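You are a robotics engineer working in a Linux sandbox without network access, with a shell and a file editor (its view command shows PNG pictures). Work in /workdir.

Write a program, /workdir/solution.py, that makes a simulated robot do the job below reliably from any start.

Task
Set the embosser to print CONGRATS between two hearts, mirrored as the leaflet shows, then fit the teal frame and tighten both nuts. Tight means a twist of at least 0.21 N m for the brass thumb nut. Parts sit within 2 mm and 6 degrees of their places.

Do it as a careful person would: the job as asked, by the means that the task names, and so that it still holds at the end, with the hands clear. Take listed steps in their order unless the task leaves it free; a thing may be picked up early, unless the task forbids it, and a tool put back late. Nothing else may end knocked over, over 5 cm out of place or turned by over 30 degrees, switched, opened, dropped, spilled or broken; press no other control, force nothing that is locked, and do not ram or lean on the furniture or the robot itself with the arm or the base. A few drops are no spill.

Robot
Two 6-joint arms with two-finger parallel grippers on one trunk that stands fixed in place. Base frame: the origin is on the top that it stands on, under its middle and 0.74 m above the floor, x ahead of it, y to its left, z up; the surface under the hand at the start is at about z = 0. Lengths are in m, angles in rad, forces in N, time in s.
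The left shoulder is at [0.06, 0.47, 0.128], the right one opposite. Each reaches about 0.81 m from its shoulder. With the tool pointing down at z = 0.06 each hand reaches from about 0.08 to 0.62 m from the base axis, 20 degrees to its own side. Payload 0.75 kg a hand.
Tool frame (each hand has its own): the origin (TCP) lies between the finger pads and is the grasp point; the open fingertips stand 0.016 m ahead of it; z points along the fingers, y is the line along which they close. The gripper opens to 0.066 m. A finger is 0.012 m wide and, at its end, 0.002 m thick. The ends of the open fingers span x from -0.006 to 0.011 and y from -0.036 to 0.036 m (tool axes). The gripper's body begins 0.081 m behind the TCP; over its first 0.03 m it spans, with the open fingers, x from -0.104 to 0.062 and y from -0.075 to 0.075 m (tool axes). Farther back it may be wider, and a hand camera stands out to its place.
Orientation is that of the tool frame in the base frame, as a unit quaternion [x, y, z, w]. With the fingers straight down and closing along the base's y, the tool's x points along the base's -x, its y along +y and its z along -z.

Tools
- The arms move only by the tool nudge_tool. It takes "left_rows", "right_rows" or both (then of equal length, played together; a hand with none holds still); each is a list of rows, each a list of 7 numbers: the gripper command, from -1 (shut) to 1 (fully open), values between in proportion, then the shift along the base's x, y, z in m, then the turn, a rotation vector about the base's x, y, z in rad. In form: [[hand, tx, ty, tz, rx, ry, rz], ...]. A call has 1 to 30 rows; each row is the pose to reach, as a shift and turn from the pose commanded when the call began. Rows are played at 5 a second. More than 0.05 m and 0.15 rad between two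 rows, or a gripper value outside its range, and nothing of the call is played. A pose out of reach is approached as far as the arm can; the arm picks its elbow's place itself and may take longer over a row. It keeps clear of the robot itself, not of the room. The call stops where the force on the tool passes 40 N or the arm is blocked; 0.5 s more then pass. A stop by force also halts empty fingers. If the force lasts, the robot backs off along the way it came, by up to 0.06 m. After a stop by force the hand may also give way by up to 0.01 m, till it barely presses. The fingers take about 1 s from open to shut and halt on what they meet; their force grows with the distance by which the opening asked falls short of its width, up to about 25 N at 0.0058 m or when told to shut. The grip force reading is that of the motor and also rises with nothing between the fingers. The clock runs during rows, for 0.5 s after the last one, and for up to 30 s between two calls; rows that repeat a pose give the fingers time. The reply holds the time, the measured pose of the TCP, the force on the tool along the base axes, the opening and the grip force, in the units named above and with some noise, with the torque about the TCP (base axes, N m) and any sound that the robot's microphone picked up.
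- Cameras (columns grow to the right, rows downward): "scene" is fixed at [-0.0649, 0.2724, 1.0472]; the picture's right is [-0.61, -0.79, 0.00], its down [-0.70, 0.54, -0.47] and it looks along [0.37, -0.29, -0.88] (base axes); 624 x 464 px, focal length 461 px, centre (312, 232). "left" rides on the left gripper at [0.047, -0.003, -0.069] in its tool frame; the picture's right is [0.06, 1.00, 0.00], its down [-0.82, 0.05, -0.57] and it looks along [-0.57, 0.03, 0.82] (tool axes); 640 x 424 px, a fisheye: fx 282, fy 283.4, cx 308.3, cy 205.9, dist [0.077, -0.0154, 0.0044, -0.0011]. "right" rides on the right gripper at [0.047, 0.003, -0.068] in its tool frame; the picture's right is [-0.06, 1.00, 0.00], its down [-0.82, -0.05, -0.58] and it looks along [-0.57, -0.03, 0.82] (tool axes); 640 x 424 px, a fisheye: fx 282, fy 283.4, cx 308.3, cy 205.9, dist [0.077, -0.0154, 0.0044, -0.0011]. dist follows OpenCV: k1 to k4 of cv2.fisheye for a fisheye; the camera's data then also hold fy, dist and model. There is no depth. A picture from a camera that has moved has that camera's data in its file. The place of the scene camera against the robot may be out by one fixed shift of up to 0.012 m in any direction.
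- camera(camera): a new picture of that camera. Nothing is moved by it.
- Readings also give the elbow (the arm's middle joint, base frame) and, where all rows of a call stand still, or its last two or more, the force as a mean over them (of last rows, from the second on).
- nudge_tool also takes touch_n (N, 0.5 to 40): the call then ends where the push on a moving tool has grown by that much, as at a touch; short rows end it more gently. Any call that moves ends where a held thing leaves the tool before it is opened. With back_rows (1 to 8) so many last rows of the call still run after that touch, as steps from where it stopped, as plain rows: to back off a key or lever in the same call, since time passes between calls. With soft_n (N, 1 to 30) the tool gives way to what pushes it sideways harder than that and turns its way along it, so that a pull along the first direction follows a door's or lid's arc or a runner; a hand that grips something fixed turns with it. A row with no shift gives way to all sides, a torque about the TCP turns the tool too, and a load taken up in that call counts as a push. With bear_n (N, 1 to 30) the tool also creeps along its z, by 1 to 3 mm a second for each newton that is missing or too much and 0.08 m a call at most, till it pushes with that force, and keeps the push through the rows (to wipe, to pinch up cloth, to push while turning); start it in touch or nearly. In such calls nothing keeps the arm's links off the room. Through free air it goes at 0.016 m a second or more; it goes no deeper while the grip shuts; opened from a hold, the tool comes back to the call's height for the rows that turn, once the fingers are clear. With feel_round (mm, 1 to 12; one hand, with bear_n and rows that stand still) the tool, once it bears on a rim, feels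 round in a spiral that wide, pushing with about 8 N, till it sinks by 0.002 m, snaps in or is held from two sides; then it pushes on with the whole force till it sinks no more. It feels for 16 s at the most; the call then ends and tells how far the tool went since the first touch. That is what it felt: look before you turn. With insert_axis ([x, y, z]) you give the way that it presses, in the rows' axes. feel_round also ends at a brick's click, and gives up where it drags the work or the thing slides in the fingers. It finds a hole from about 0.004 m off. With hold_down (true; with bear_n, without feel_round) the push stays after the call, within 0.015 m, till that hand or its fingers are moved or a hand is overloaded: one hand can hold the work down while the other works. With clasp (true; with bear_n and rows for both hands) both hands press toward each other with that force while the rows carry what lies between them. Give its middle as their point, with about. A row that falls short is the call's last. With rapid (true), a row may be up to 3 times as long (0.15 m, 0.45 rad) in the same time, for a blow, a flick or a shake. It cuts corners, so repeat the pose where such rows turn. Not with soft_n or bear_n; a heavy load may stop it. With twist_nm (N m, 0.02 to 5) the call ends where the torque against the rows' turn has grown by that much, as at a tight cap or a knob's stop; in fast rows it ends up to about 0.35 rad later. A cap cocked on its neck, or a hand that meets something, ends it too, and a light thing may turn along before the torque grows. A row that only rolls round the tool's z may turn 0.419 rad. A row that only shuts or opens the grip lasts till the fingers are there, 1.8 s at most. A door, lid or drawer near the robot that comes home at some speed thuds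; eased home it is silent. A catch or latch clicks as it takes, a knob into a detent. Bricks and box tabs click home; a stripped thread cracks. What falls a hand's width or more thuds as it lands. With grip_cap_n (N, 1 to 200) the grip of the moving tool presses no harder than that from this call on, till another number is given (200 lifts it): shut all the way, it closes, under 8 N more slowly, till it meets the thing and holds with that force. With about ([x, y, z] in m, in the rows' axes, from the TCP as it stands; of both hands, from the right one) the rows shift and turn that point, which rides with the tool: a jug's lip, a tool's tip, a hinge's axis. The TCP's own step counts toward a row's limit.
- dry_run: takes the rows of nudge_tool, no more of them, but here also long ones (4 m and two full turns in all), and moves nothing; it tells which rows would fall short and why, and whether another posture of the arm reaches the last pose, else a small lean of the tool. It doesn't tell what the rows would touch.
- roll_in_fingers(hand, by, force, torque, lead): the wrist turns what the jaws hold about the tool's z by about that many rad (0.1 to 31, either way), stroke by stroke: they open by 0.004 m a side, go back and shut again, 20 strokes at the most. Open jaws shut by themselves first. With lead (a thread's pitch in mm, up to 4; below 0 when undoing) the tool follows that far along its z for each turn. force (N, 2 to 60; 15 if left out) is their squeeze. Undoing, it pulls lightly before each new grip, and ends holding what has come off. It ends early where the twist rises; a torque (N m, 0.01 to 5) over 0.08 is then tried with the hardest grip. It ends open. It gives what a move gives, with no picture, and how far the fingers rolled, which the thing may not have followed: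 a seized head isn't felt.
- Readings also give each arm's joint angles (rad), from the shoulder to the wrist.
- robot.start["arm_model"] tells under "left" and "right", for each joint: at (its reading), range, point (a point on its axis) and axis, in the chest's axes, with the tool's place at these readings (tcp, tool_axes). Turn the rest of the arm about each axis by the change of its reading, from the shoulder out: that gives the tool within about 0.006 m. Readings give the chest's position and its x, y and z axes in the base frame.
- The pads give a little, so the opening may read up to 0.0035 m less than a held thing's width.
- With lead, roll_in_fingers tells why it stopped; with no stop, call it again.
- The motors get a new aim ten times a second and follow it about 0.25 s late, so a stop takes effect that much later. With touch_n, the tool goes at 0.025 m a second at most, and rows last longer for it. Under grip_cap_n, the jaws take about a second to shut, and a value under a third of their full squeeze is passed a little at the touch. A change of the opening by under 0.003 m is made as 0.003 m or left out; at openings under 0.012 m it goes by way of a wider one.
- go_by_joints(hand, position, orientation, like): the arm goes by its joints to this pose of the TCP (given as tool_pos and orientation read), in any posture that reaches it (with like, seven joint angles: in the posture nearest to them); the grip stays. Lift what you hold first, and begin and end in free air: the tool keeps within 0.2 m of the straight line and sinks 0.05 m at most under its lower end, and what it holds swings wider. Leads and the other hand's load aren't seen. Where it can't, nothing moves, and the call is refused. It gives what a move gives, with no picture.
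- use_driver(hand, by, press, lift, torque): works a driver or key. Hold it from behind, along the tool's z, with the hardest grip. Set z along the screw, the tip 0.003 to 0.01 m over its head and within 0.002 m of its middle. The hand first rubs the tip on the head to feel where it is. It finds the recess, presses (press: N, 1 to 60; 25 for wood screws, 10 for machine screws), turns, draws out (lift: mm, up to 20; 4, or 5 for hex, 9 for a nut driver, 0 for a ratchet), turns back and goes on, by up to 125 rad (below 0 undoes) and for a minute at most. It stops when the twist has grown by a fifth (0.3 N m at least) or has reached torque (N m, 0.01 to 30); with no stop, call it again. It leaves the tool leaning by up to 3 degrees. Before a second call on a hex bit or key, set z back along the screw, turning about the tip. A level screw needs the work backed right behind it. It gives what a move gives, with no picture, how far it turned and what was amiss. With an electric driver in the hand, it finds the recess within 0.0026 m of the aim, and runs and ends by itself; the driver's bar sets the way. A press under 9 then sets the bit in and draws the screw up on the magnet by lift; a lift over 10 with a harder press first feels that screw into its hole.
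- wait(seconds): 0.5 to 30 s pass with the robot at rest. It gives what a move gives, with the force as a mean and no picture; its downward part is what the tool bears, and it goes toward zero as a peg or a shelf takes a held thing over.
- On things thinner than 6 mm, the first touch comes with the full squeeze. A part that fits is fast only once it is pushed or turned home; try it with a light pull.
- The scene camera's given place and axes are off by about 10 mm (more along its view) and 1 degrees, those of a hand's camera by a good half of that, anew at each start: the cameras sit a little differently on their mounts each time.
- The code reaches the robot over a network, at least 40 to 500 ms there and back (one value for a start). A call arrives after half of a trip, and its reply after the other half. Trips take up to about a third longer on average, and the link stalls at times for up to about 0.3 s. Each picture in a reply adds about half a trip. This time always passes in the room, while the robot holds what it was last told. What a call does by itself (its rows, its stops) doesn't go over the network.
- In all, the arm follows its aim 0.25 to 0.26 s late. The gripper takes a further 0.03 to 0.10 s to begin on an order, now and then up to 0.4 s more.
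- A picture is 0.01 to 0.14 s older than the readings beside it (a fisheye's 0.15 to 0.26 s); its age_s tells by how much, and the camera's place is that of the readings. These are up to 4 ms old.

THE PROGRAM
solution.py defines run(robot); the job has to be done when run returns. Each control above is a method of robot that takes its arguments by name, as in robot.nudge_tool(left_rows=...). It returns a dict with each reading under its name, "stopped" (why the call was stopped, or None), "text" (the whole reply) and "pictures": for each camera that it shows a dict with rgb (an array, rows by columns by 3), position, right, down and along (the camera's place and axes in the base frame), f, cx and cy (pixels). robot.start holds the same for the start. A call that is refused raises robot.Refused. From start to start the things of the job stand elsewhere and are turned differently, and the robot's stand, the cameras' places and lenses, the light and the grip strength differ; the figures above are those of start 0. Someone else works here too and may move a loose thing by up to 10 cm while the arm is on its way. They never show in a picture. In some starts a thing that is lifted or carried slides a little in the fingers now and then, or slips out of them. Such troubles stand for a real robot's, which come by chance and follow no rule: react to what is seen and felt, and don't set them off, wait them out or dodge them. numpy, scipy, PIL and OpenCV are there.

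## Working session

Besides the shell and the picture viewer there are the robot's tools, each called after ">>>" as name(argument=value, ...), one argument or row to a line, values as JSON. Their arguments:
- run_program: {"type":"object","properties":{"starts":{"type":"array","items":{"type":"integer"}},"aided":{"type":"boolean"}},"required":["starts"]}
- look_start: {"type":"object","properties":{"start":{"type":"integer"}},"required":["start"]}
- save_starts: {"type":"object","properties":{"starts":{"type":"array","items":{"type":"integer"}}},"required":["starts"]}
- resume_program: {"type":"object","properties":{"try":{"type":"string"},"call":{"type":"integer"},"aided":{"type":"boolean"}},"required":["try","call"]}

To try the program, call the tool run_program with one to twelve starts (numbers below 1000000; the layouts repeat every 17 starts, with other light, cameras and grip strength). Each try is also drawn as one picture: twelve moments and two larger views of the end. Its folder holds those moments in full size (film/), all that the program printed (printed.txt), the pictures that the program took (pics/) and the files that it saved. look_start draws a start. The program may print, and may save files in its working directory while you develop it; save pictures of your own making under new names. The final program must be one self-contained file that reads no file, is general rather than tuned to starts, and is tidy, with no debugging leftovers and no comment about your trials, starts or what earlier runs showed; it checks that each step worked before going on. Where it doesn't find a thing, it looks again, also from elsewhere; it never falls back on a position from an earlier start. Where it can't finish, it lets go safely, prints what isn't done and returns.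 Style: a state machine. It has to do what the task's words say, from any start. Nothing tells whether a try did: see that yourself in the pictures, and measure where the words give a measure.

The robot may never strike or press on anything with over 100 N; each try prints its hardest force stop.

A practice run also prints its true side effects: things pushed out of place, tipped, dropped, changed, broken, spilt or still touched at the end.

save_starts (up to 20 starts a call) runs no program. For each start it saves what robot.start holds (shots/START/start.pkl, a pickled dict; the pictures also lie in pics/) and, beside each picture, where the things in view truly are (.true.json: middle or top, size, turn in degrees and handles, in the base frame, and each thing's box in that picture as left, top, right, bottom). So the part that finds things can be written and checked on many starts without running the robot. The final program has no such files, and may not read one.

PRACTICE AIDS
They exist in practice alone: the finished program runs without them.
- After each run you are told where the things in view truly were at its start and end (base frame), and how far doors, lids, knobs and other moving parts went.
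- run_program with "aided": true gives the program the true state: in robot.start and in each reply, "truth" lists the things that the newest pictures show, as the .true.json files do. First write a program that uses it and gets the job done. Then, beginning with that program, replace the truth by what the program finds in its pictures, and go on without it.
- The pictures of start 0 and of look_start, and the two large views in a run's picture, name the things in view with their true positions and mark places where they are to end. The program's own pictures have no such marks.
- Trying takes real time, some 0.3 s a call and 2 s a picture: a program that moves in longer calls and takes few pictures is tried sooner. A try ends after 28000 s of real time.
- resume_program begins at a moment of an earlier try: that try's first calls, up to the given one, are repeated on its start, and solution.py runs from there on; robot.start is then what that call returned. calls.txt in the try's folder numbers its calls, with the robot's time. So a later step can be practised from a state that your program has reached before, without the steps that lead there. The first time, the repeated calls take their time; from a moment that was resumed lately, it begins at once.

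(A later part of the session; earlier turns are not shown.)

```bash
cd /workdir; cat src/f_scene.py
```

```text
# ---------------------------------------------------------------- finding things

TABLE = np.array([[0.0, -0.7], [0.68, 0.32]])       # the part of the top that is searched
CELLS = np.stack(np.meshgrid(*[np.arange(*ends, 0.02) for ends in TABLE.T], [0.02], indexing="ij"), -1)[:, :, 0]
SLIDE = spread(*mm(0.5, 0.2, 2), 0.004, 0.008, 0.004)       # how a thing may move between the fingers
NUDGE = on_table(2 * MM, 0.01)                              # and on the table
# the larger moves that are tried where a thing fits badly: each a step from its believed pose, and a doubt
SLIPS = [(np.eye(4), 4 * SLIDE + anyhow(1.5 * MM, 0.06))]
SHOVES = [(shift(x), on_table(3 * MM, 0.02)) for x in mm(0, -7, 7, -14, 14, -21, 21)]


def closeness(point, radius):
    return np.exp(-0.5 * np.sum((CELLS - point)[..., :2] ** 2, -1) / radius ** 2)


def corners(box):
    B, lo, hi = box
    return apply(B, list(itertools.product(*zip(lo, hi))))


class View:
    """A picture of a hand camera, with that hand's fingers masked out."""

    def __init__(self, arm, rgb):
        self.arm, self.photo = arm, Photo(rgb, arm.lens)
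        self.hulls = [apply(arm.pose(), hull) for hull in finger_hulls(arm.opening)]
        self.photo.clear &= ~self.silhouette(self.hulls, 2)
        self.seen, self.attempts = set(), {}

    def misses(self, thing):
        """Whether the thing should have shown clearly, and did not."""
        fit = self.attempts.get(thing)
        return thing not in self.seen and fit is not None and len(fit.error) > 80 and fit.share < 0.4

    def eye(self):
        return self.arm.camera.position()

    def pixels(self, points):
        return self.arm.lens.project(apply(inv(self.arm.camera.pose()), points))

    def silhouette(self, hulls, margin):
        mask = np.zeros(self.arm.lens.shape, np.uint8)
        for hull in hulls:
            dense = np.linspace(hull[:, None], hull[None], 8).reshape(-1, 3)
            cv2.fillConvexPoly(mask, cv2.convexHull(np.round(self.pixels(dense)).astype(np.int32)), 1)
        return cv2.dilate(mask, np.ones((2 * margin + 1,) * 2, np.uint8)) > 0

    def sharpness(self, points):
        """Pixels to the millimetre on a level surface, along its foreshortened way."""
        way = self.eye() - points
        return self.arm.lens.f[0] * MM * way[..., 2] / np.sum(way ** 2, -1)

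    def on_level(self, rays, z):
        rays = rays @ self.arm.camera.pose()[:3, :3].T
        eye = self.eye()
        return eye + rays * ((z - eye[2]) / np.minimum(rays[..., 2:], -0.05))

    def blobs(self, channel, threshold, skip=None, share=0.45):
        """For each patch of colour: the rays of its core, and whether all of it is in sight."""
        value = cv2.GaussianBlur(self.photo.channels[channel], (0, 0), 0.8)
        clear = self.photo.clear if skip is None else self.photo.clear & ~skip
        inner = cv2.erode(clear.astype(np.uint8), np.ones((3, 3), np.uint8), borderValue=0) > 0
        count, labels, stats, _ = cv2.connectedComponentsWithStats(((value > threshold) & clear).astype(np.uint8))
        for label in np.flatnonzero(stats[1:, 4] > 25) + 1:
            u, v, w, h = stats[label, :4]
            window = np.s_[v:v + h, u:u + w]
            core = labels[window] == label
            core &= value[window] > share * np.percentile(value[window][core], 90)
            yield self.arm.lens.grid[window][core], bool(inner[window][core].all())

    def sweep(self, outline, low, high, yaws, cell):
        """The poses on the table, between two corners, at which the outline best agrees with the picture."""
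        rows = outline.rows[outline.rows[:, 6:8].any(1)]
        pad = math.ceil(np.linalg.norm(rows[:, :2], axis=1).max() / cell) + 1
        nx, ny = np.ceil(np.subtract(high, low) / cell).astype(int)
        grid = (np.moveaxis(np.mgrid[-pad:nx + pad, -pad:ny + pad, :1], 0, -1)[:, :, 0]) * cell + np.r_[low, 0]
        heights, slopes = rows[:, 2].round(2), {}
        for z in np.unique(heights):
            uv = self.pixels(grid + z * UP)
            slope = np.array(np.gradient(cv2.GaussianBlur(self.photo.sample("light", uv), (0, 0), 0.7)))
            slopes[z] = slope / (np.hypot(*slope) + 0.03) * self.photo.shows(uv)
        found = []
        for yaw in yaws:
            R, score = rot(UP * yaw), np.zeros((nx, ny), np.float32)
            for row, z in zip(rows, heights):
                i, j = np.round((R @ row[:3])[:2] / cell).astype(int) + pad
                rising, part = unit((R @ row[6:9])[:2]), slopes[z][:, i:i + nx, j:j + ny]
                score += rising[0] * part[0] + rising[1] * part[1]
            i, j = np.unravel_index(score.argmax(), score.shape)
            found.append((score[i, j], flat(low[0] + i * cell, low[1] + j * cell, yaw)))
        return [T for _, T in sorted(found, key=lambda entry: -entry[0])]


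def extent(points):
    """Middle, short side, long side and the long side's direction of the rectangle round some points."""
    middle, sides, angle = cv2.minAreaRect((points[:, :2] / MM).astype(np.float32))
    return mm(*middle), min(sides) * MM, max(sides) * MM, (angle + 90 * (sides[1] > sides[0])) * DEG


def across_the_table(T):
    """The same pose of a symmetric bar, with its x axis to the robot's right."""
    return T if T[1, 0] < 0 else T @ flat(0, 0, math.pi)


class Scene:
    """The things on the table, as the hand cameras have seen them."""

    YAWS = np.arange(48) * 7.5 * DEG

    def __init__(self, robot):
        self.belief = Belief()
        self.arms = [Arm(robot, side, self.belief) for side in ("right", "left")]
        self.glyphs = {letter: Glyph(letter) for letter in STROKES}
        self.templates = np.array([[standard(glyph.drawn(1.15 * Glyph.PATCH @ rot(UP * yaw) + glyph.middle))
                                    for yaw in self.YAWS] for glyph in self.glyphs.values()])
        self.nut_outline = nut_outline()
        self.rail = self.frame = self.leaflet = None
        self.parts = []                     # tiles and nuts
        self.clutter = []                   # boxes round other things that may stand tall
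        self.unseen = np.ones(CELLS.shape[:2])      # for each cell of the table: how likely it hides a part
        for arm in self.arms:
            self.measure_mount(arm, robot.start["pictures"][arm.side]["rgb"])

    def things(self):
        return [thing for thing in (self.rail, self.frame, self.leaflet, *self.parts) if thing]

    def loose(self):
        return [part for part in self.parts if part.carrier is None]

    def forget(self, thing):
        """The thing is not where it was believed to be, but it will not be far."""
        if thing in self.parts:
            self.parts.remove(thing)
        thing.put(flat(*thing.position()[:2], yaw_of(thing.pose())), on_table(0.01, 0.05))
        self.unseen += 10 * closeness(thing.position(), 0.07)

    def likeliest_hiding_place(self):
        """The middle of the stretch of table that most needs a look."""
        score = cv2.GaussianBlur(self.unseen, (0, 0), 2.2, borderType=cv2.BORDER_CONSTANT)
        target = CELLS.reshape(-1, 3)[score.argmax()]
        self.unseen *= 1 - 0.6 * closeness(target, 0.05)
        return target

    def pin_frame(self, home):
        """On its studs the frame has next to no play, and the countersinks of its holes show."""
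        self.frame.put(self.rail.pose() @ home, spread(*mm(0.3, 0.3, 0.1), 0.001, 0.0005, 0.002), self.rail)
        self.frame.outline = frame_outline(4.5 * MM)

    def doubt_heading(self, arm):
        """One arm alone cannot tell an error of its first joint from a turn of all things about that joint."""
        way, twist = np.eye(len(self.belief.cov))[arm.slot.start], arm.sensitivity()[:, arm.slot.start]
        for thing in self.things():
            way[thing.slot] = adjoint(inv(thing.pose())) @ twist
        self.belief.cov += (1.3 * DEG) ** 2 * np.outer(way, way)

    # -- following known things

    def measure_mount(self, arm, rgb):
        fingers = Thing(self.belief, "fingers", finger_outline(arm.opening), np.eye(4), anyhow(0.2 * MM, 0.002), arm)
        T, H = self.belief.expect(fingers, arm.camera)
        fit = fit_outline(Photo(rgb, arm.lens), fingers.outline, T, H @ self.belief.cov @ H.T, starts=500)
        if fit and fit.share > 0.5:
            self.belief.absorb(fingers, arm.camera, fit)

    def blockers(self, view, thing, T, riders):
        """The boxes of other things that may hide the thing at T, in its axes."""
        if thing.carrier is view.arm:
            return []
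        near = [other for other in self.things() if other not in (thing, self.rail, *riders) and
                (other not in self.parts or thing not in self.parts or np.linalg.norm(other.position() - T[:3, 3]) < 0.12)]
        return moved_boxes([box for other in near for box in other.boxes()], inv(T))

    def fit(self, view, thing, leap=np.eye(4), extra=0.0, starts=80, riders=()):
        T, H = self.belief.expect(thing, view.arm.camera)
        cov = 2 * H @ self.belief.cov @ H.T + anyhow(0.15 * MM, 0.001) + extra
        outline = thing.outline
        for rider in riders:
            outline = outline.joined(rider.outline, rider.local)
        blockers = self.blockers(view, thing, thing.pose() @ leap, riders)
        return fit_outline(view.photo, outline, T @ leap, cov, blockers, starts=starts)

    def track(self, view, thing, stray=0.0, leaps=(), share=0.55, count=30, riders=()):
        """Measures a thing near where it is believed to be: it may have strayed a little, or made one of the leaps.
        Together with its riders it is measured only roughly, but no single edge can mislead."""
        fit = self.fit(view, thing, extra=stray, riders=riders)
        if fit and (fit.share < 0.8 or fit.share_of(ACROSS, 1.0) < 0.5):
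            to_beat = fit.count + 4
            for leap, cov in leaps:
                other = self.fit(view, thing, leap, cov, riders=riders)
                if other and other.count > to_beat and other.share > fit.share + 0.03:
                    fit, stray, to_beat = other, cov, other.count
        view.attempts[thing] = fit
        if not fit or fit.share < share or fit.count < count:
            return
        T, H = self.belief.expect(thing, view.arm.camera)
        surprise = pose_to_step(inv(T) @ fit.T)
        if np.any(stray) and surprise @ np.linalg.solve(H @ self.belief.cov @ H.T + anyhow(0.15 * MM, 0.003), surprise) > 25:
            thing.doubt(stray + np.outer(surprise, surprise))
        self.belief.absorb(thing, view.arm.camera, fit, 4 if riders else 1)
        view.seen.add(thing)

    def observe(self, arm):
        """Takes a picture and brings everything that it shows up to date."""
        view = View(arm, arm.snap())
        riders = [thing for thing in self.things() if self.rail and thing.carrier is self.rail and
                  (thing is self.frame or view.sharpness(thing.position()) > 1)]
        if riders:
            self.track(view, self.rail, NUDGE, SHOVES, riders=riders)
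        for thing in self.things():
            if thing.carrier in self.arms:
                thing.doubt(SLIDE / 40)
                self.track(view, thing, SLIDE, SLIPS, share=0.62)
            elif thing in riders and thing is not self.frame:
                thing.doubt(on_table(0.05 * MM, 0.002))
                self.track(view, thing, on_table(0.5 * MM, 0.02), share=0.62, count=20)
            elif thing in riders or riders and thing is self.rail:
                self.track(view, thing)
            elif thing in (self.rail, self.frame):
                self.track(view, thing, NUDGE, SHOVES)
        if self.rail:
            self.find_parts(view)
        return view

    def _best_of(self, view, thing, guesses, cov, share, count):
        """Puts the thing at the guess that fits best, if any fits well."""
        before, fits = thing.pose(), []
        for guess in guesses:
            thing.put(guess, cov)
            fits.append((self.fit(view, thing, starts=300), guess))
        fits = [(fit, guess) for fit, guess in fits if fit and fit.share > share and fit.count > count]
        if not fits:
            thing.put(before, cov)
            return False
        fit, guess = max(fits, key=lambda entry: entry[0].count * entry[0].share)
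        thing.put(guess, 4 * cov)
        self.belief.absorb(thing, view.arm.camera, fit)
        self.track(view, thing)
        return True

    # -- finding the large things

    def find_frame(self, view):
        guesses = []
        for rays, whole in view.blobs("teal", 0.3):
            middle, width, length, yaw = extent(view.on_level(rays, FRAME_HEIGHT))
            if 0.03 < width < 0.085 and 0.22 < length < 0.42:
                slack = 0 if whole else max(0.32 - length, 0) / 2
                guesses += [across_the_table(flat(*middle, yaw) @ shift(x)) for x in {-slack, 0, slack}]
        frame = self.frame or Thing(self.belief, "frame", frame_outline(), np.eye(4), np.eye(6))
        if self._best_of(view, frame, guesses, on_table(0.02, 0.06), 0.65, 80):
            self.frame = frame
            return True
        return False

    def find_rail(self, view):
        rail = self.rail or Thing(self.belief, "rail", rail_outline(), np.eye(4), np.eye(6))
        best = view.sweep(rail.outline, (0.1, -0.5), (0.58, 0.2), np.arange(-120, -59, 2) * DEG, 2 * MM)[0]
        guesses = [best @ shift(k * POCKET_PITCH) for k in (-1, 0, 1)]
        if self._best_of(view, rail, guesses, on_table(3 * MM, 0.02), 0.65, 100):
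            self.rail = rail
            return True
        return False

    def find_leaflet(self, view):
        leaflet = self.leaflet or Thing(self.belief, "leaflet", leaflet_outline(), np.eye(4), np.eye(6))
        behind = max(self.rail.position()[0], self.frame.position()[0]) + 0.025
        best = view.sweep(leaflet.outline, (behind, -0.45), (behind + 0.15, 0.15), np.arange(-102, -77, 2) * DEG, 4 * MM)
        if self._best_of(view, leaflet, best[:1], spread(*mm(8, 4, 1), 0.03, 0.002, 0.02), 0.6, 45):
            self.leaflet = leaflet

    # -- finding tiles and nuts

    def _try_pose(self, view, outline, T, turn_sigma):
        """Fits a part that stands at about T; gives the fit and the pose that it finds."""
        camera = view.arm.camera.pose()
        reach = np.linalg.norm(T[:3, 3] - camera[:3, 3])
        cov = spread(*np.array([0.008, 0.008, 0.005]) * (reach + 0.08), 0.006, 0.006, turn_sigma)
        near = [box for thing in self.parts if 0.015 < np.linalg.norm(thing.position() - T[:3, 3]) < 0.07
                for box in thing.boxes()]
        fit = fit_outline(view.photo, outline, inv(camera) @ T, cov, moved_boxes(near, inv(T)), starts=12)
        return fit, fit and camera @ fit.T

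    def _read_tile(self, view, points, z):
        middle = points.mean(0)
        scores = self.templates @ standard(view.photo.sample("red", view.pixels(middle + 1.15 * Glyph.PATCH)))
        best = None
        for index in np.argsort(-scores.max(1))[:3]:
            if scores[index].max() < max(0.55, scores.max() - 0.1):
                break
            glyph = list(self.glyphs.values())[index]
            guess = flat(*middle[:2], self.YAWS[scores[index].argmax()], z) @ shift(*-glyph.middle)
            fit, T = self._try_pose(view, glyph.outline, guess, 0.12)
            if fit and glyph.letter == "O":
                fit, T = max((self._try_pose(view, glyph.outline, guess @ flat(0, 0, turn * DEG), 0.15)
                              for turn in range(0, 180, 22)), key=lambda entry: entry[0].count if entry[0] else 0)
            if fit and fit.share_of(BODY) > 0.3:
                likeness = glyph.likeness(view.photo, fit.T)
                if likeness > 0.75 and (best is None or likeness > best[0]):
                    best = likeness, glyph.letter, glyph.outline, fit, T
        return best

    def _read_nut(self, view, points, z):
        middle = extent(points)[0]
        fit, T = self._try_pose(view, self.nut_outline, flat(*middle, 0, z), 0.001)
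        if not fit or fit.share_of(BODY) < 0.6:
            return None
        angles = np.arange(12) * 30 * DEG
        rings = mm(1.5, 8)[:, None, None] * np.stack([np.cos(angles), np.sin(angles), 0 * angles], 1) + NUT_HEIGHT * UP
        uv = view.arm.lens.project(apply(fit.T, rings))
        bore, face = np.median(view.photo.sample("brass", uv) + view.photo.sample("light", uv), 1)
        return (fit.share, "nut", self.nut_outline, fit, T) if face - bore > 0.15 else None

    def _supports(self, view, ray, height):
        """The heights at which a part that is seen along this ray may stand."""
        heights = [0.0]
        for thing, top, half in ((self.rail, RAIL_TOP, mm(165, 32)), (self.frame, FRAME_HEIGHT, mm(163, 26))):
            if thing and thing.carrier not in self.arms:
                z = thing.position()[2] + top
                if np.all(np.abs(apply(inv(thing.pose()), view.on_level(ray, z + height))[:2]) < half):
                    heights += [z, POCKET_FLOOR] if thing is self.rail else [z, z + NUT_REST] if thing.carrier else [z]
        return heights

    def _in_plain_sight(self, view, points, but=None):
        boxes = [box for thing in self.things() if thing is not but for box in thing.boxes()] + self.clutter
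        return view.photo.shows(view.pixels(points)) & ~hidden(points, view.eye(), boxes, 2 * MM)

    def find_parts(self, view):
        """Updates the loose tiles and nuts from a picture: new ones, moved ones and ones that have gone."""
        skip = view.silhouette([corners(box) for thing in self.things() if thing.carrier or thing is self.leaflet
                                for box in thing.boxes() if thing is not self.frame or thing.carrier is view.arm], 2)
        missed = self.loose()
        for channel, threshold, height, (least, most), read in (("red", 0.16, 25.3 * MM, mm(7, 26), self._read_tile),
                                                               ("yellow or glare", 0.42, 12 * MM, mm(20, 48), self._read_nut)):
            for rays, whole in view.blobs(channel, threshold, skip):
                sightings = []
                for z in self._supports(view, rays.mean(0), height):
                    points = view.on_level(rays, z + height)
                    _, width, length, _ = extent(points)
                    sharpness = view.sharpness(points.mean(0))
                    if whole and least < width and length < most and sharpness > 0.6:
                        sightings.append(read(view, points, z))
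                sightings = [sighting for sighting in sightings if sighting]
                if sightings:
                    part = self._note(view, *max(sightings, key=lambda entry: entry[0] + entry[3].share))
                    missed = [other for other in missed if other is not part]
        for part in missed:
            box = part.pose(), mm(-14, -14, 18), mm(14, 14, 27)
            if view.sharpness(part.position()) > max(0.8, 0.7 * part.quality) and \
                    self._in_plain_sight(view, corners(box), part).all():
                patch = view.silhouette([corners(box)], 0)
                if part.kind != "nut" or np.sum(view.photo.channels["yellow"][patch] > 0.42) < 20:
                    self.forget(part)
        cells = CELLS.reshape(-1, 3)
        shown = np.all([self._in_plain_sight(view, cells + offset) for offset in
                        mm((17, 0, 8), (-17, 0, 8), (0, 17, 8), (0, -17, 8))], 0) & (view.sharpness(cells) > 0.7)
        self.unseen *= np.where(shown, 0.15, 1).reshape(self.unseen.shape)

    def _note(self, view, score, kind, outline, fit, T):
        quality = score * view.sharpness(T[:3, 3])
        known = [part for part in self.loose() if np.linalg.norm((part.position() - T[:3, 3])[:2]) < 0.014]
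        part = known[0] if known else Thing(self.belief, kind, outline, T, np.eye(6))
        if not known:
            self.parts.append(part)
        period = 1e-3 if kind == "nut" else math.pi if kind in SAME_UPSIDE_DOWN else 2 * math.pi
        turn = round(yaw_of(inv(T) @ part.pose()) / period) * period
        fit, T = fit.turned(turn), T @ flat(0, 0, turn)
        step = pose_to_step(inv(part.pose()) @ T)
        same = known and part.kind == kind and abs(step[5]) < 0.25
        if same and np.linalg.norm(step[:3]) < 2 * MM + 2 * MM / min(quality, part.quality):
            part.doubt(on_table(0.3 * MM, 0.02))
        elif quality > min(0.85 * part.quality, 1.2) or same:
            part.kind, part.outline, part.quality = kind, outline, 0.0
            z = T[2, 3] if T[2, 3] > 5 * MM else 0.0
            part.put(flat(*T[:2, 3], yaw_of(T), z), on_table(0.01, 0.2) + spread(0, 0, z / 10, 0, 0, 0))
        else:
            return part
        view.seen.add(part)
        part.quality = max(part.quality, quality)
        self.belief.absorb(part, view.arm.camera, fit)
        return part

    # -- finding a part that has fallen over

    def _refit(self, view, outline, T, turn_sigma, shift_sigma):
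        camera = view.arm.camera.pose()
        ray = unit(T[:3, :3].T @ (camera[:3, 3] - T[:3, 3]))
        cov = anyhow(shift_sigma, turn_sigma) + (3 * MM) ** 2 * np.outer(*[np.r_[ray, 0, 0, 0]] * 2)
        about = adjoint(shift(z=11 * MM))
        boxes = [box for thing in self.things() if np.linalg.norm(thing.position() - T[:3, 3]) < 0.07 and thing in self.parts
                 for box in thing.boxes()]
        fit = fit_outline(view.photo, outline, inv(camera) @ T, about @ cov @ about.T, moved_boxes(boxes, inv(T)), starts=16)
        return (fit.count * fit.share ** 2, camera @ fit.T, fit) if fit else (0, T, None)

    def odd_spots(self, view, kind):
        known = view.silhouette([corners(box) for thing in self.things() if thing in (*self.parts, self.leaflet) for box in thing.boxes()] +
                                [corners(box) for box in self.clutter], 3) | view.silhouette(view.hulls, 6)
        channels = view.photo.channels
        light = channels["light"]
        around = cv2.resize(cv2.medianBlur((light[::8, ::8] * 60 + 100).astype(np.uint8), 15), light.shape[::-1]) / 60 - 100 / 60
        shiny = view.silhouette([corners(box) for box in moved_boxes(SOLID["rail"], self.rail.pose())], 2)
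        channels["cream"] = (channels["yellow"] + 0.5 * np.maximum(light - around, 0) * ~shiny).astype(np.float32)
        for rays, _ in view.blobs(*(("yellow or glare", 0.42) if kind == "nut" else ("cream", 0.08)), known, 0):
            for z in self._supports(view, rays.mean(0), 11 * MM):
                middle, width, length, _ = extent(view.on_level(rays, z + 11 * MM))
                spot = np.r_[middle, z + 11 * MM]
                if width > 14 * MM and length < 50 * MM and view.sharpness(spot) > 0.9:
                    yield spot

    def find_clutter(self, view):
        skip = view.silhouette([corners(box) for box in self.leaflet.boxes()], 4) if self.leaflet else None
        for rays, _ in view.blobs("yellow", 0.33, skip):
            points = view.on_level(rays, 0.03)
            points = points[(view.eye()[2] - 0.03 > 0.65 * np.linalg.norm(points - view.eye(), axis=1)) &
                            np.all((points[:, :2] > TABLE[0]) & (points[:, :2] < TABLE[1]), 1)]
            if len(points) > 50:
                middle, width, length, yaw = extent(points)
                if width > 0.04 and length > 0.06:
                    self.clutter.append((flat(*middle, yaw), np.array([-length / 2, -width / 2, 0]),
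                                         np.array([length / 2, width / 2, 0.115])))
```

```bash
cd /workdir; cat src/g_plan.py src/h_steps.py
```

```text
# ---------------------------------------------------------------- keeping clear

PAGE = pose(rot(X_AXIS * (math.pi / 2 - PAGE_LEAN + 0.05)))
SOLID = {
    "rail": [(np.eye(4), mm(-162, -28, 0), mm(162, 28, 20))] +
            [(np.eye(4), mm(x - 4, -4, 0), mm(x + 4, 4, 42)) for x in (-143, 143)],
    "frame": [(np.eye(4), mm(-160, -22, 0), mm(160, 22, 10))],
    "nut": [(flat(0, 0, turn), mm(-13, -8, 0), mm(13, 8, 18)) for turn in np.arange(4) * math.pi / 4],
    # with the leaflet go the wall behind it and the leaflets of the next workplaces
    "leaflet": [(PAGE, mm(a, -30, -150), mm(b, 315, 0)) for a, b in ((-213, 213), (420, 950), (-950, -420))] +
               [(np.eye(4), mm(-1200, 185, 0), mm(1200, 500, 900))],
}
TILE_SOLID = [(np.eye(4), mm(-8.8, -9.5, 0), mm(8.8, 9.5, 26)), (np.eye(4), *TILE_BOXES[1])]
HAND_SOLID = [(np.eye(4), mm(-104, -75, -260), mm(62, 75, -81)), (np.eye(4), mm(-25, -60, -81), mm(62, 60, -40)),
              (np.eye(4), mm(-21, -45, -40), mm(19, 45, 16))]


def hand_points(opening):
    """Points on the skin of the fingers, the camera and the gripper's body, in the tool frame."""
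    points = [np.linspace(hull, np.roll(hull, 1, 0), 7).reshape(-1, 3) for hull in finger_hulls(opening)]
    for xs, ys, zs in (((35, 62), (-15, 15), (-55,)), ((-35, 0, 35), range(-75, 76, 25), (-81, -115)),
                       ((-104, -70, 62), (-35, 0, 35), (-81, -115)), ((-50, 50), (-50, 50), (-160, -210))):
        points.append(mm(*itertools.product(xs, ys, zs)))
    return np.vstack(points)


def leaning(towards, angle):
    """The turn that leans a downward tool so that it points that far towards a level direction."""
    return pose(rot(np.cross(unit([*towards[:2], 0]), UP) * angle))


class Room:
    """The boxes that a hand, and what it holds, has to keep clear of. Alone: the other hand will be out of the way."""

    def __init__(self, scene, arm, but=(), alone=False):
        boxes = [(np.eye(4), mm(-48, -48, 0), mm(48, 48, 95)), (np.eye(4), mm(-45, -30, 0), mm(25, 45, 600))]
        for other in scene.arms:
            for turn in (0, math.pi / 4):
                base = flat(*other.shoulder[:2], turn)
                boxes += [(base, mm(-95, -40, 0), mm(95, 40, 20)), (base, mm(-40, -95, 0), mm(40, 95, 20)),
                          (base, mm(-45, -45, 0), mm(45, 45, 200))]
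            if other is not arm and not alone:
                boxes += moved_boxes(HAND_SOLID, other.pose())
        held = [thing for thing in scene.things() if thing.carrier is arm]
        for thing in scene.things():
            if thing not in held and thing not in but:
                boxes += moved_boxes(SOLID.get(thing.kind, TILE_SOLID), thing.pose())
        boxes += scene.clutter
        self.arm = arm
        self.back = np.array([inv(B) for B, _, _ in boxes])
        self.middle = np.array([(lo + hi) / 2 for _, lo, hi in boxes])
        self.half = np.array([(hi - lo) / 2 for _, lo, hi in boxes])
        self.load = np.zeros((0, 3))
        for thing in held:
            for box in moved_boxes(SOLID.get(thing.kind, TILE_SOLID), thing.local):
                ends = corners(box)
                self.load = np.vstack([self.load, *np.linspace(ends[:4], ends[4:], 40 if thing is scene.frame else 2)])

    def distances(self, points):
        local = np.einsum("bij,nj->bni", self.back[:, :3, :3], points) + self.back[:, None, :3, 3]
        beyond = np.abs(local - self.middle[:, None]) - self.half[:, None]
        return (np.linalg.norm(np.maximum(beyond, 0), axis=2) + np.minimum(beyond.max(2), 0)).min(0)

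    def clearance(self, poses, opening, floor=-0.02):
        """The least distance of the hand and its load from the boxes, and from a level floor."""
        skin = np.vstack([hand_points(opening), self.load])
        return min(min(self.distances(points).min(), points[:, 2].min() - floor)
                   for points in (apply(T, skin) for T in poses))

    def lifted(self, q, rise, pull=0.0):
        """The joints with the tool raised, and drawn towards the shoulder; at full stretch the shoulder alone lifts."""
        T = self.arm.tool_at(q)
        way = (T[:3, 3] - self.arm.shoulder) * (1, 1, 0)
        pull = min(pull, max(np.linalg.norm(way) - 0.2, 0))
        raised = self.arm.solve(shift(*(rise * UP - pull * unit(way))) @ T, q, 0.2)
        if raised is None:
            turn = np.array([0, rise / np.linalg.norm(way), 0, 0, 0, 0])
            raised = max(q + turn, q - turn, key=lambda joints: self.arm.tool_at(joints)[2, 3])
        return raised

    def route(self, goal, opening):
        """Legs from where the arm is to the goal: the lowest way that stays well clear."""
        arm, best = self.arm, None
        ends = [arm.tool_at(q) for q in (arm.q, goal)]
        enough = min(0.012, self.clearance(ends, opening, LETTER_TOP) - 0.001)
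        lowest = min(T[2, 3] for T in ends)
        for level, pull in itertools.product(lowest + np.array([0, 0.02, 0.045, 0.08, 0.13, 0.2]), (0, 0.07, 0.15)):
            up, over = [self.lifted(q, max(level - T[2, 3], 0), pull) for q, T in zip((arm.q, goal), ends)]
            stations = [arm.q, up, over, goal]
            path = [q for a, b in zip(stations, stations[1:])
                    for q in np.linspace(a, b, 2 + int(np.abs(b - a) @ [25, 25, 20, 10, 10, 5]))[1:]]
            clearance = self.clearance([arm.tool_at(q) for q in path], opening, LETTER_TOP)
            if best is None or clearance > best[0] + 0.002:
                best = clearance, stations
            if clearance >= enough:
                break
        stations = best[1]
        return [list(np.linspace(a, b, 5)[1:]) for a, b in zip(stations, stations[1:]) if np.abs(b - a).max() > 1e-4]

    def vantage(self, target, distance, yaws):
        """Joints at which the camera sees the target above the fingertips, as nearly from above as can be."""
        arm = self.arm
        sight = unit([-math.sin(12 * DEG), 0, math.cos(12 * DEG)])
        for farther, lean, yaw in itertools.product((1, 1.2, 1.45), np.arange(0, 41, 10) * DEG, yaws):
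            T = leaning(target - arm.shoulder, lean) @ flat(0, 0, yaw) @ DOWN @ pose(rot(Y_AXIS * 8 * DEG))
            T[:3, 3] = target - T[:3, :3] @ (arm.camera.local[:3, 3] + sight * distance * farther)
            q = arm.solve(T)
            if q is not None and np.linalg.norm((T[:3, 3] - arm.shoulder)[:2]) > 0.16 and \
                    self.clearance([T], FULL_OPENING) > 0.025:
                return q
        return None


# ---------------------------------------------------------------- the steps, and how to grip for them

HOVER = 45 * MM
TURNING_OPENING = 38 * MM
THREAD_PITCH = 1 * MM


class Step:
    """One part to be fitted.

    homes: the poses on the rail that count; mouth: how far above its home it begins to engage;
    key points: those that have to be within the slack of their places by then;
    catch: how far into the mouth it is surely engaged; rest: the height to which it then slides by itself.
    """

    def __init__(self, name, kind, homes, mouth, key_points, slack, catch=2.2 * MM, rest=0.0):
        self.name, self.kind, self.homes = name, kind, homes
        self.mouth, self.key_points, self.slack = mouth, np.array(key_points), slack
        self.catch, self.rest = catch, rest
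        self.home = self.part = None
        self.done, self.may_be_home, self.tries = False, False, 0

    def is_home(self, part, raised=0.0):
        """Whether a part that rides on the rail is in its place, or at most so much above it."""
        off = inv(self.home) @ part.local
        heights = apply(off, np.c_[self.key_points, np.zeros(len(self.key_points))])[:, 2]
        if self.kind == "nut":
            return np.linalg.norm(off[:2, 3]) < 2.5 * MM and heights.max() < 1.25 * raised + 2 * MM
        return np.linalg.norm(off[:2, 3]) < 2 * MM and heights.max() < 1.5 * MM and abs(yaw_of(off)) < 6 * DEG


def name_of(kind):
    return "heart" if kind == "♥" else kind


def list_steps():
    half_turns = [np.eye(4), flat(0, 0, math.pi)]
    steps = [Step(f"tile {index + 1} ({name_of(letter)})", letter,
                  [pocket(index) @ turn for turn in half_turns[:1 + (letter in SAME_UPSIDE_DOWN)]],
                  RAIL_TOP - POCKET_FLOOR, mm(*itertools.product((-9, 9), (-14, 14))), 0.5 * MM)
             for index, letter in enumerate(WORD)]
    steps.append(Step("the frame", "frame", [shift(z=RAIL_TOP) @ turn for turn in half_turns],
                      STUD_TOP - RAIL_TOP, mm((-143, 0), (143, 0)), 0.55 * MM))
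    for side, x in (("right", STUD_X), ("left", -STUD_X)):
        steps.append(Step(f"the {side} nut", "nut",
                          [flat(x, 0, turn, RAIL_TOP + FRAME_HEIGHT) for turn in np.arange(12) * 30 * DEG],
                          STUD_TOP - RAIL_TOP - FRAME_HEIGHT, mm((0, 0)), 0.5 * MM, 3 * MM, NUT_REST))
    return steps


class Jaws:
    """How a kind of part is gripped: its width, the openings to come with, where the pads go, and from which sides."""

    def __init__(self, width, openings, height, offset, turns):
        self.width, self.openings = width * MM, mm(*openings)
        self.height, self.offset, self.turns = height * MM, offset * MM, np.array(turns) * DEG

    def holds(self, leans):
        """The poses of the tool in the part's axes, each with its lean about the line that the fingers close on."""
        for lean, turn in itertools.product(leans, self.turns):
            yield flat(0, 0, turn, self.height + abs(lean) * 6 * MM) @ pose(rot(Y_AXIS * lean)) @ \
                shift(self.offset, 0, 12 * MM) @ DOWN, lean


TILE_JAWS = Jaws(18.5, (38, 32, 27), 15, 2.5, (0, 90, 180, 270))
JAWS = {"frame": Jaws(44, (58, 52), 6.5, 2.5, (0, 180)), "nut": Jaws(28, (46, 40, 35), 10, 0, range(0, 360, 20))}


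class Grip:
    def __init__(self, arm, q, hold, opening, direct, cost):
        self.arm, self.q, self.hold, self.opening, self.direct, self.cost = arm, q, hold, opening, direct, cost


def strain(q):
    """A cost for a nearly straight elbow, and for a wrist that is rolled nearly to its stop."""
    return 12 * max(0.85 - q[2], 0) + 3 * max(abs(q[5]) - 2.8, 0)


def crowding(arm, T):
    """A cost for a hand so near its own shoulder that the robot may not let it get there."""
    points = apply(T, hand_points(FULL_OPENING)) - arm.shoulder
    return 50 * max(0.095 - np.hypot(*points[points[:, 2] < 0.03, :2].T).min(), 0)


def best_home(scene, step, arm, hold):
    """The cost of fitting a part that is held so, and the home to take it to; None if the arm cannot.
    The camera should look along the rail: over its empty pockets, or from its end."""
    options = []
    for home in step.homes:
        q = arm.solve(scene.rail.pose() @ home @ hold)
        heading = yaw_of(home @ hold @ DOWN)
        if q is not None and (step.kind == "nut" or abs(math.sin(heading)) < 0.3):
            wanted = math.pi if step.kind == "nut" and home[0, 3] > 0 else 0
            options.append((strain(q) + abs(wrap(heading - wanted)), home))
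    return min(options, key=lambda option: option[0], default=None)


def plan_grip(scene, step, T, but, leans=(0, 12, -12, 23, -23, 34, -34), shun=()):
    """The best grip on a part that stands at T. A direct one takes it home; any other takes it to a better place."""
    jaws, best = JAWS.get(step.kind, TILE_JAWS), None
    for arm in scene.arms:
        room = Room(scene, arm, but, alone=True)
        for hold, lean in jaws.holds(np.array(leans) * DEG):
            if best and best.cost < 12 + 8 * abs(lean) and lean:
                break
            q = arm.solve(T @ hold, roll_slack=0.13)
            if q is None:
                continue
            finish = best_home(scene, step, arm, hold) if not lean else None
            cost = strain(q) + 8 * abs(lean) + (finish[0] if finish else 12)
            cost += 0.15 * abs(q[5] - arm.q[5]) + sum(
                15 for tool in shun if np.linalg.norm(gap(tool, arm.tool_at(q)) * [1, 1, 1, 0.02, 0.02, 0.02]) < 0.008)
            if best and cost > best.cost:
                continue
            way = [arm.tool_at(joints) for joints in np.linspace(q, room.lifted(q, HOVER), 4)]
            cost += crowding(arm, way[0])
            for rank, opening in enumerate(jaws.openings):
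                clearance = room.clearance(way, opening)
                total = cost + 0.6 * rank + 0.5 * max(7 - clearance / MM, 0) + 4 * max(2.5 - clearance / MM, 0)
                if clearance > 0 and (best is None or total < best.cost):
                    best = Grip(arm, q, hold, opening, finish is not None, total)
    return best


def plan_relay(scene, step, arm, part):
    """A free place on the table where the arm can set the part down, and from which a direct grip takes it home."""
    room, hold = Room(scene, arm, [part]), inv(part.local)
    opening = JAWS.get(step.kind, TILE_JAWS).openings[1]
    spots = np.array([(x, y, 0.005) for x in np.arange(0.14, 0.5, 0.015) for y in np.arange(-0.35, 0.12, 0.015)])
    spots = spots[np.linalg.norm((spots - arm.shoulder)[:, :2], axis=1) < 0.66]
    costs = np.linalg.norm(spots - part.position(), axis=1) + 10 * np.maximum(0.05 - room.distances(spots), 0)
    for other in scene.arms:
        costs += 4 * np.maximum(np.linalg.norm((spots - other.shoulder)[:, :2], axis=1) - 0.55, 0)
    found = []
    for spot in spots[np.argsort(costs)[:240:3]]:
        for turn in np.array([0, 45, -45, 90, -90, 135, -135, 180]) * DEG:
            T = flat(*spot[:2], yaw_of(part.pose()) + turn)
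            q = arm.solve(T @ hold)
            if q is None or strain(q) > 2 or room.clearance([T @ hold, shift(z=HOVER) @ T @ hold], opening) < 8 * MM:
                continue
            grip = plan_grip(scene, step, T, [part], leans=(0,))
            if grip and grip.direct:
                found.append((grip.cost + strain(q) + 0.2 * abs(turn), T))
                if found[-1][0] < 2 or len(found) > 12:
                    return min(found, key=lambda entry: entry[0])[1]
    return min(found, key=lambda entry: entry[0])[1] if found else None


def on_nut(nut, heading=0.0):
    """The pose of the tool that turns a nut: on its axis, with the fingertips just under its knurl."""
    return flat(*nut[:2, 3], heading, nut[2, 3] + 20.3 * MM) @ DOWN


def plan_strokes(scene, arm, nut):
    """The joints at which the strokes on a nut begin, and how far each may turn; None if the arm cannot.
    The camera should begin by looking along the rail."""
    room, q = Room(scene, arm, [nut]), arm.solve(on_nut(nut.pose()), roll_slack=1)
    if q is None:
        return None
    rolls = np.arange(-2.9, 2.95, 0.1)
    starts = [np.r_[q[:5], roll * arm.roll_way[5]] for roll in rolls]
    tools = [arm.tool_at(joints) for joints in starts]
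    clear = [room.clearance([T, shift(z=0.02) @ T], TURNING_OPENING) > 4 * MM for T in tools]
    outward = unit(nut.position() - scene.rail.position())
    for count in (30, 20, 12, 6):
        options = [first for first in range(len(rolls) - count) if all(clear[first:first + count + 1])]
        if options:
            return starts[max(options, key=lambda first: tools[first][:3, 0] @ outward)], count * 0.1
    return None
```

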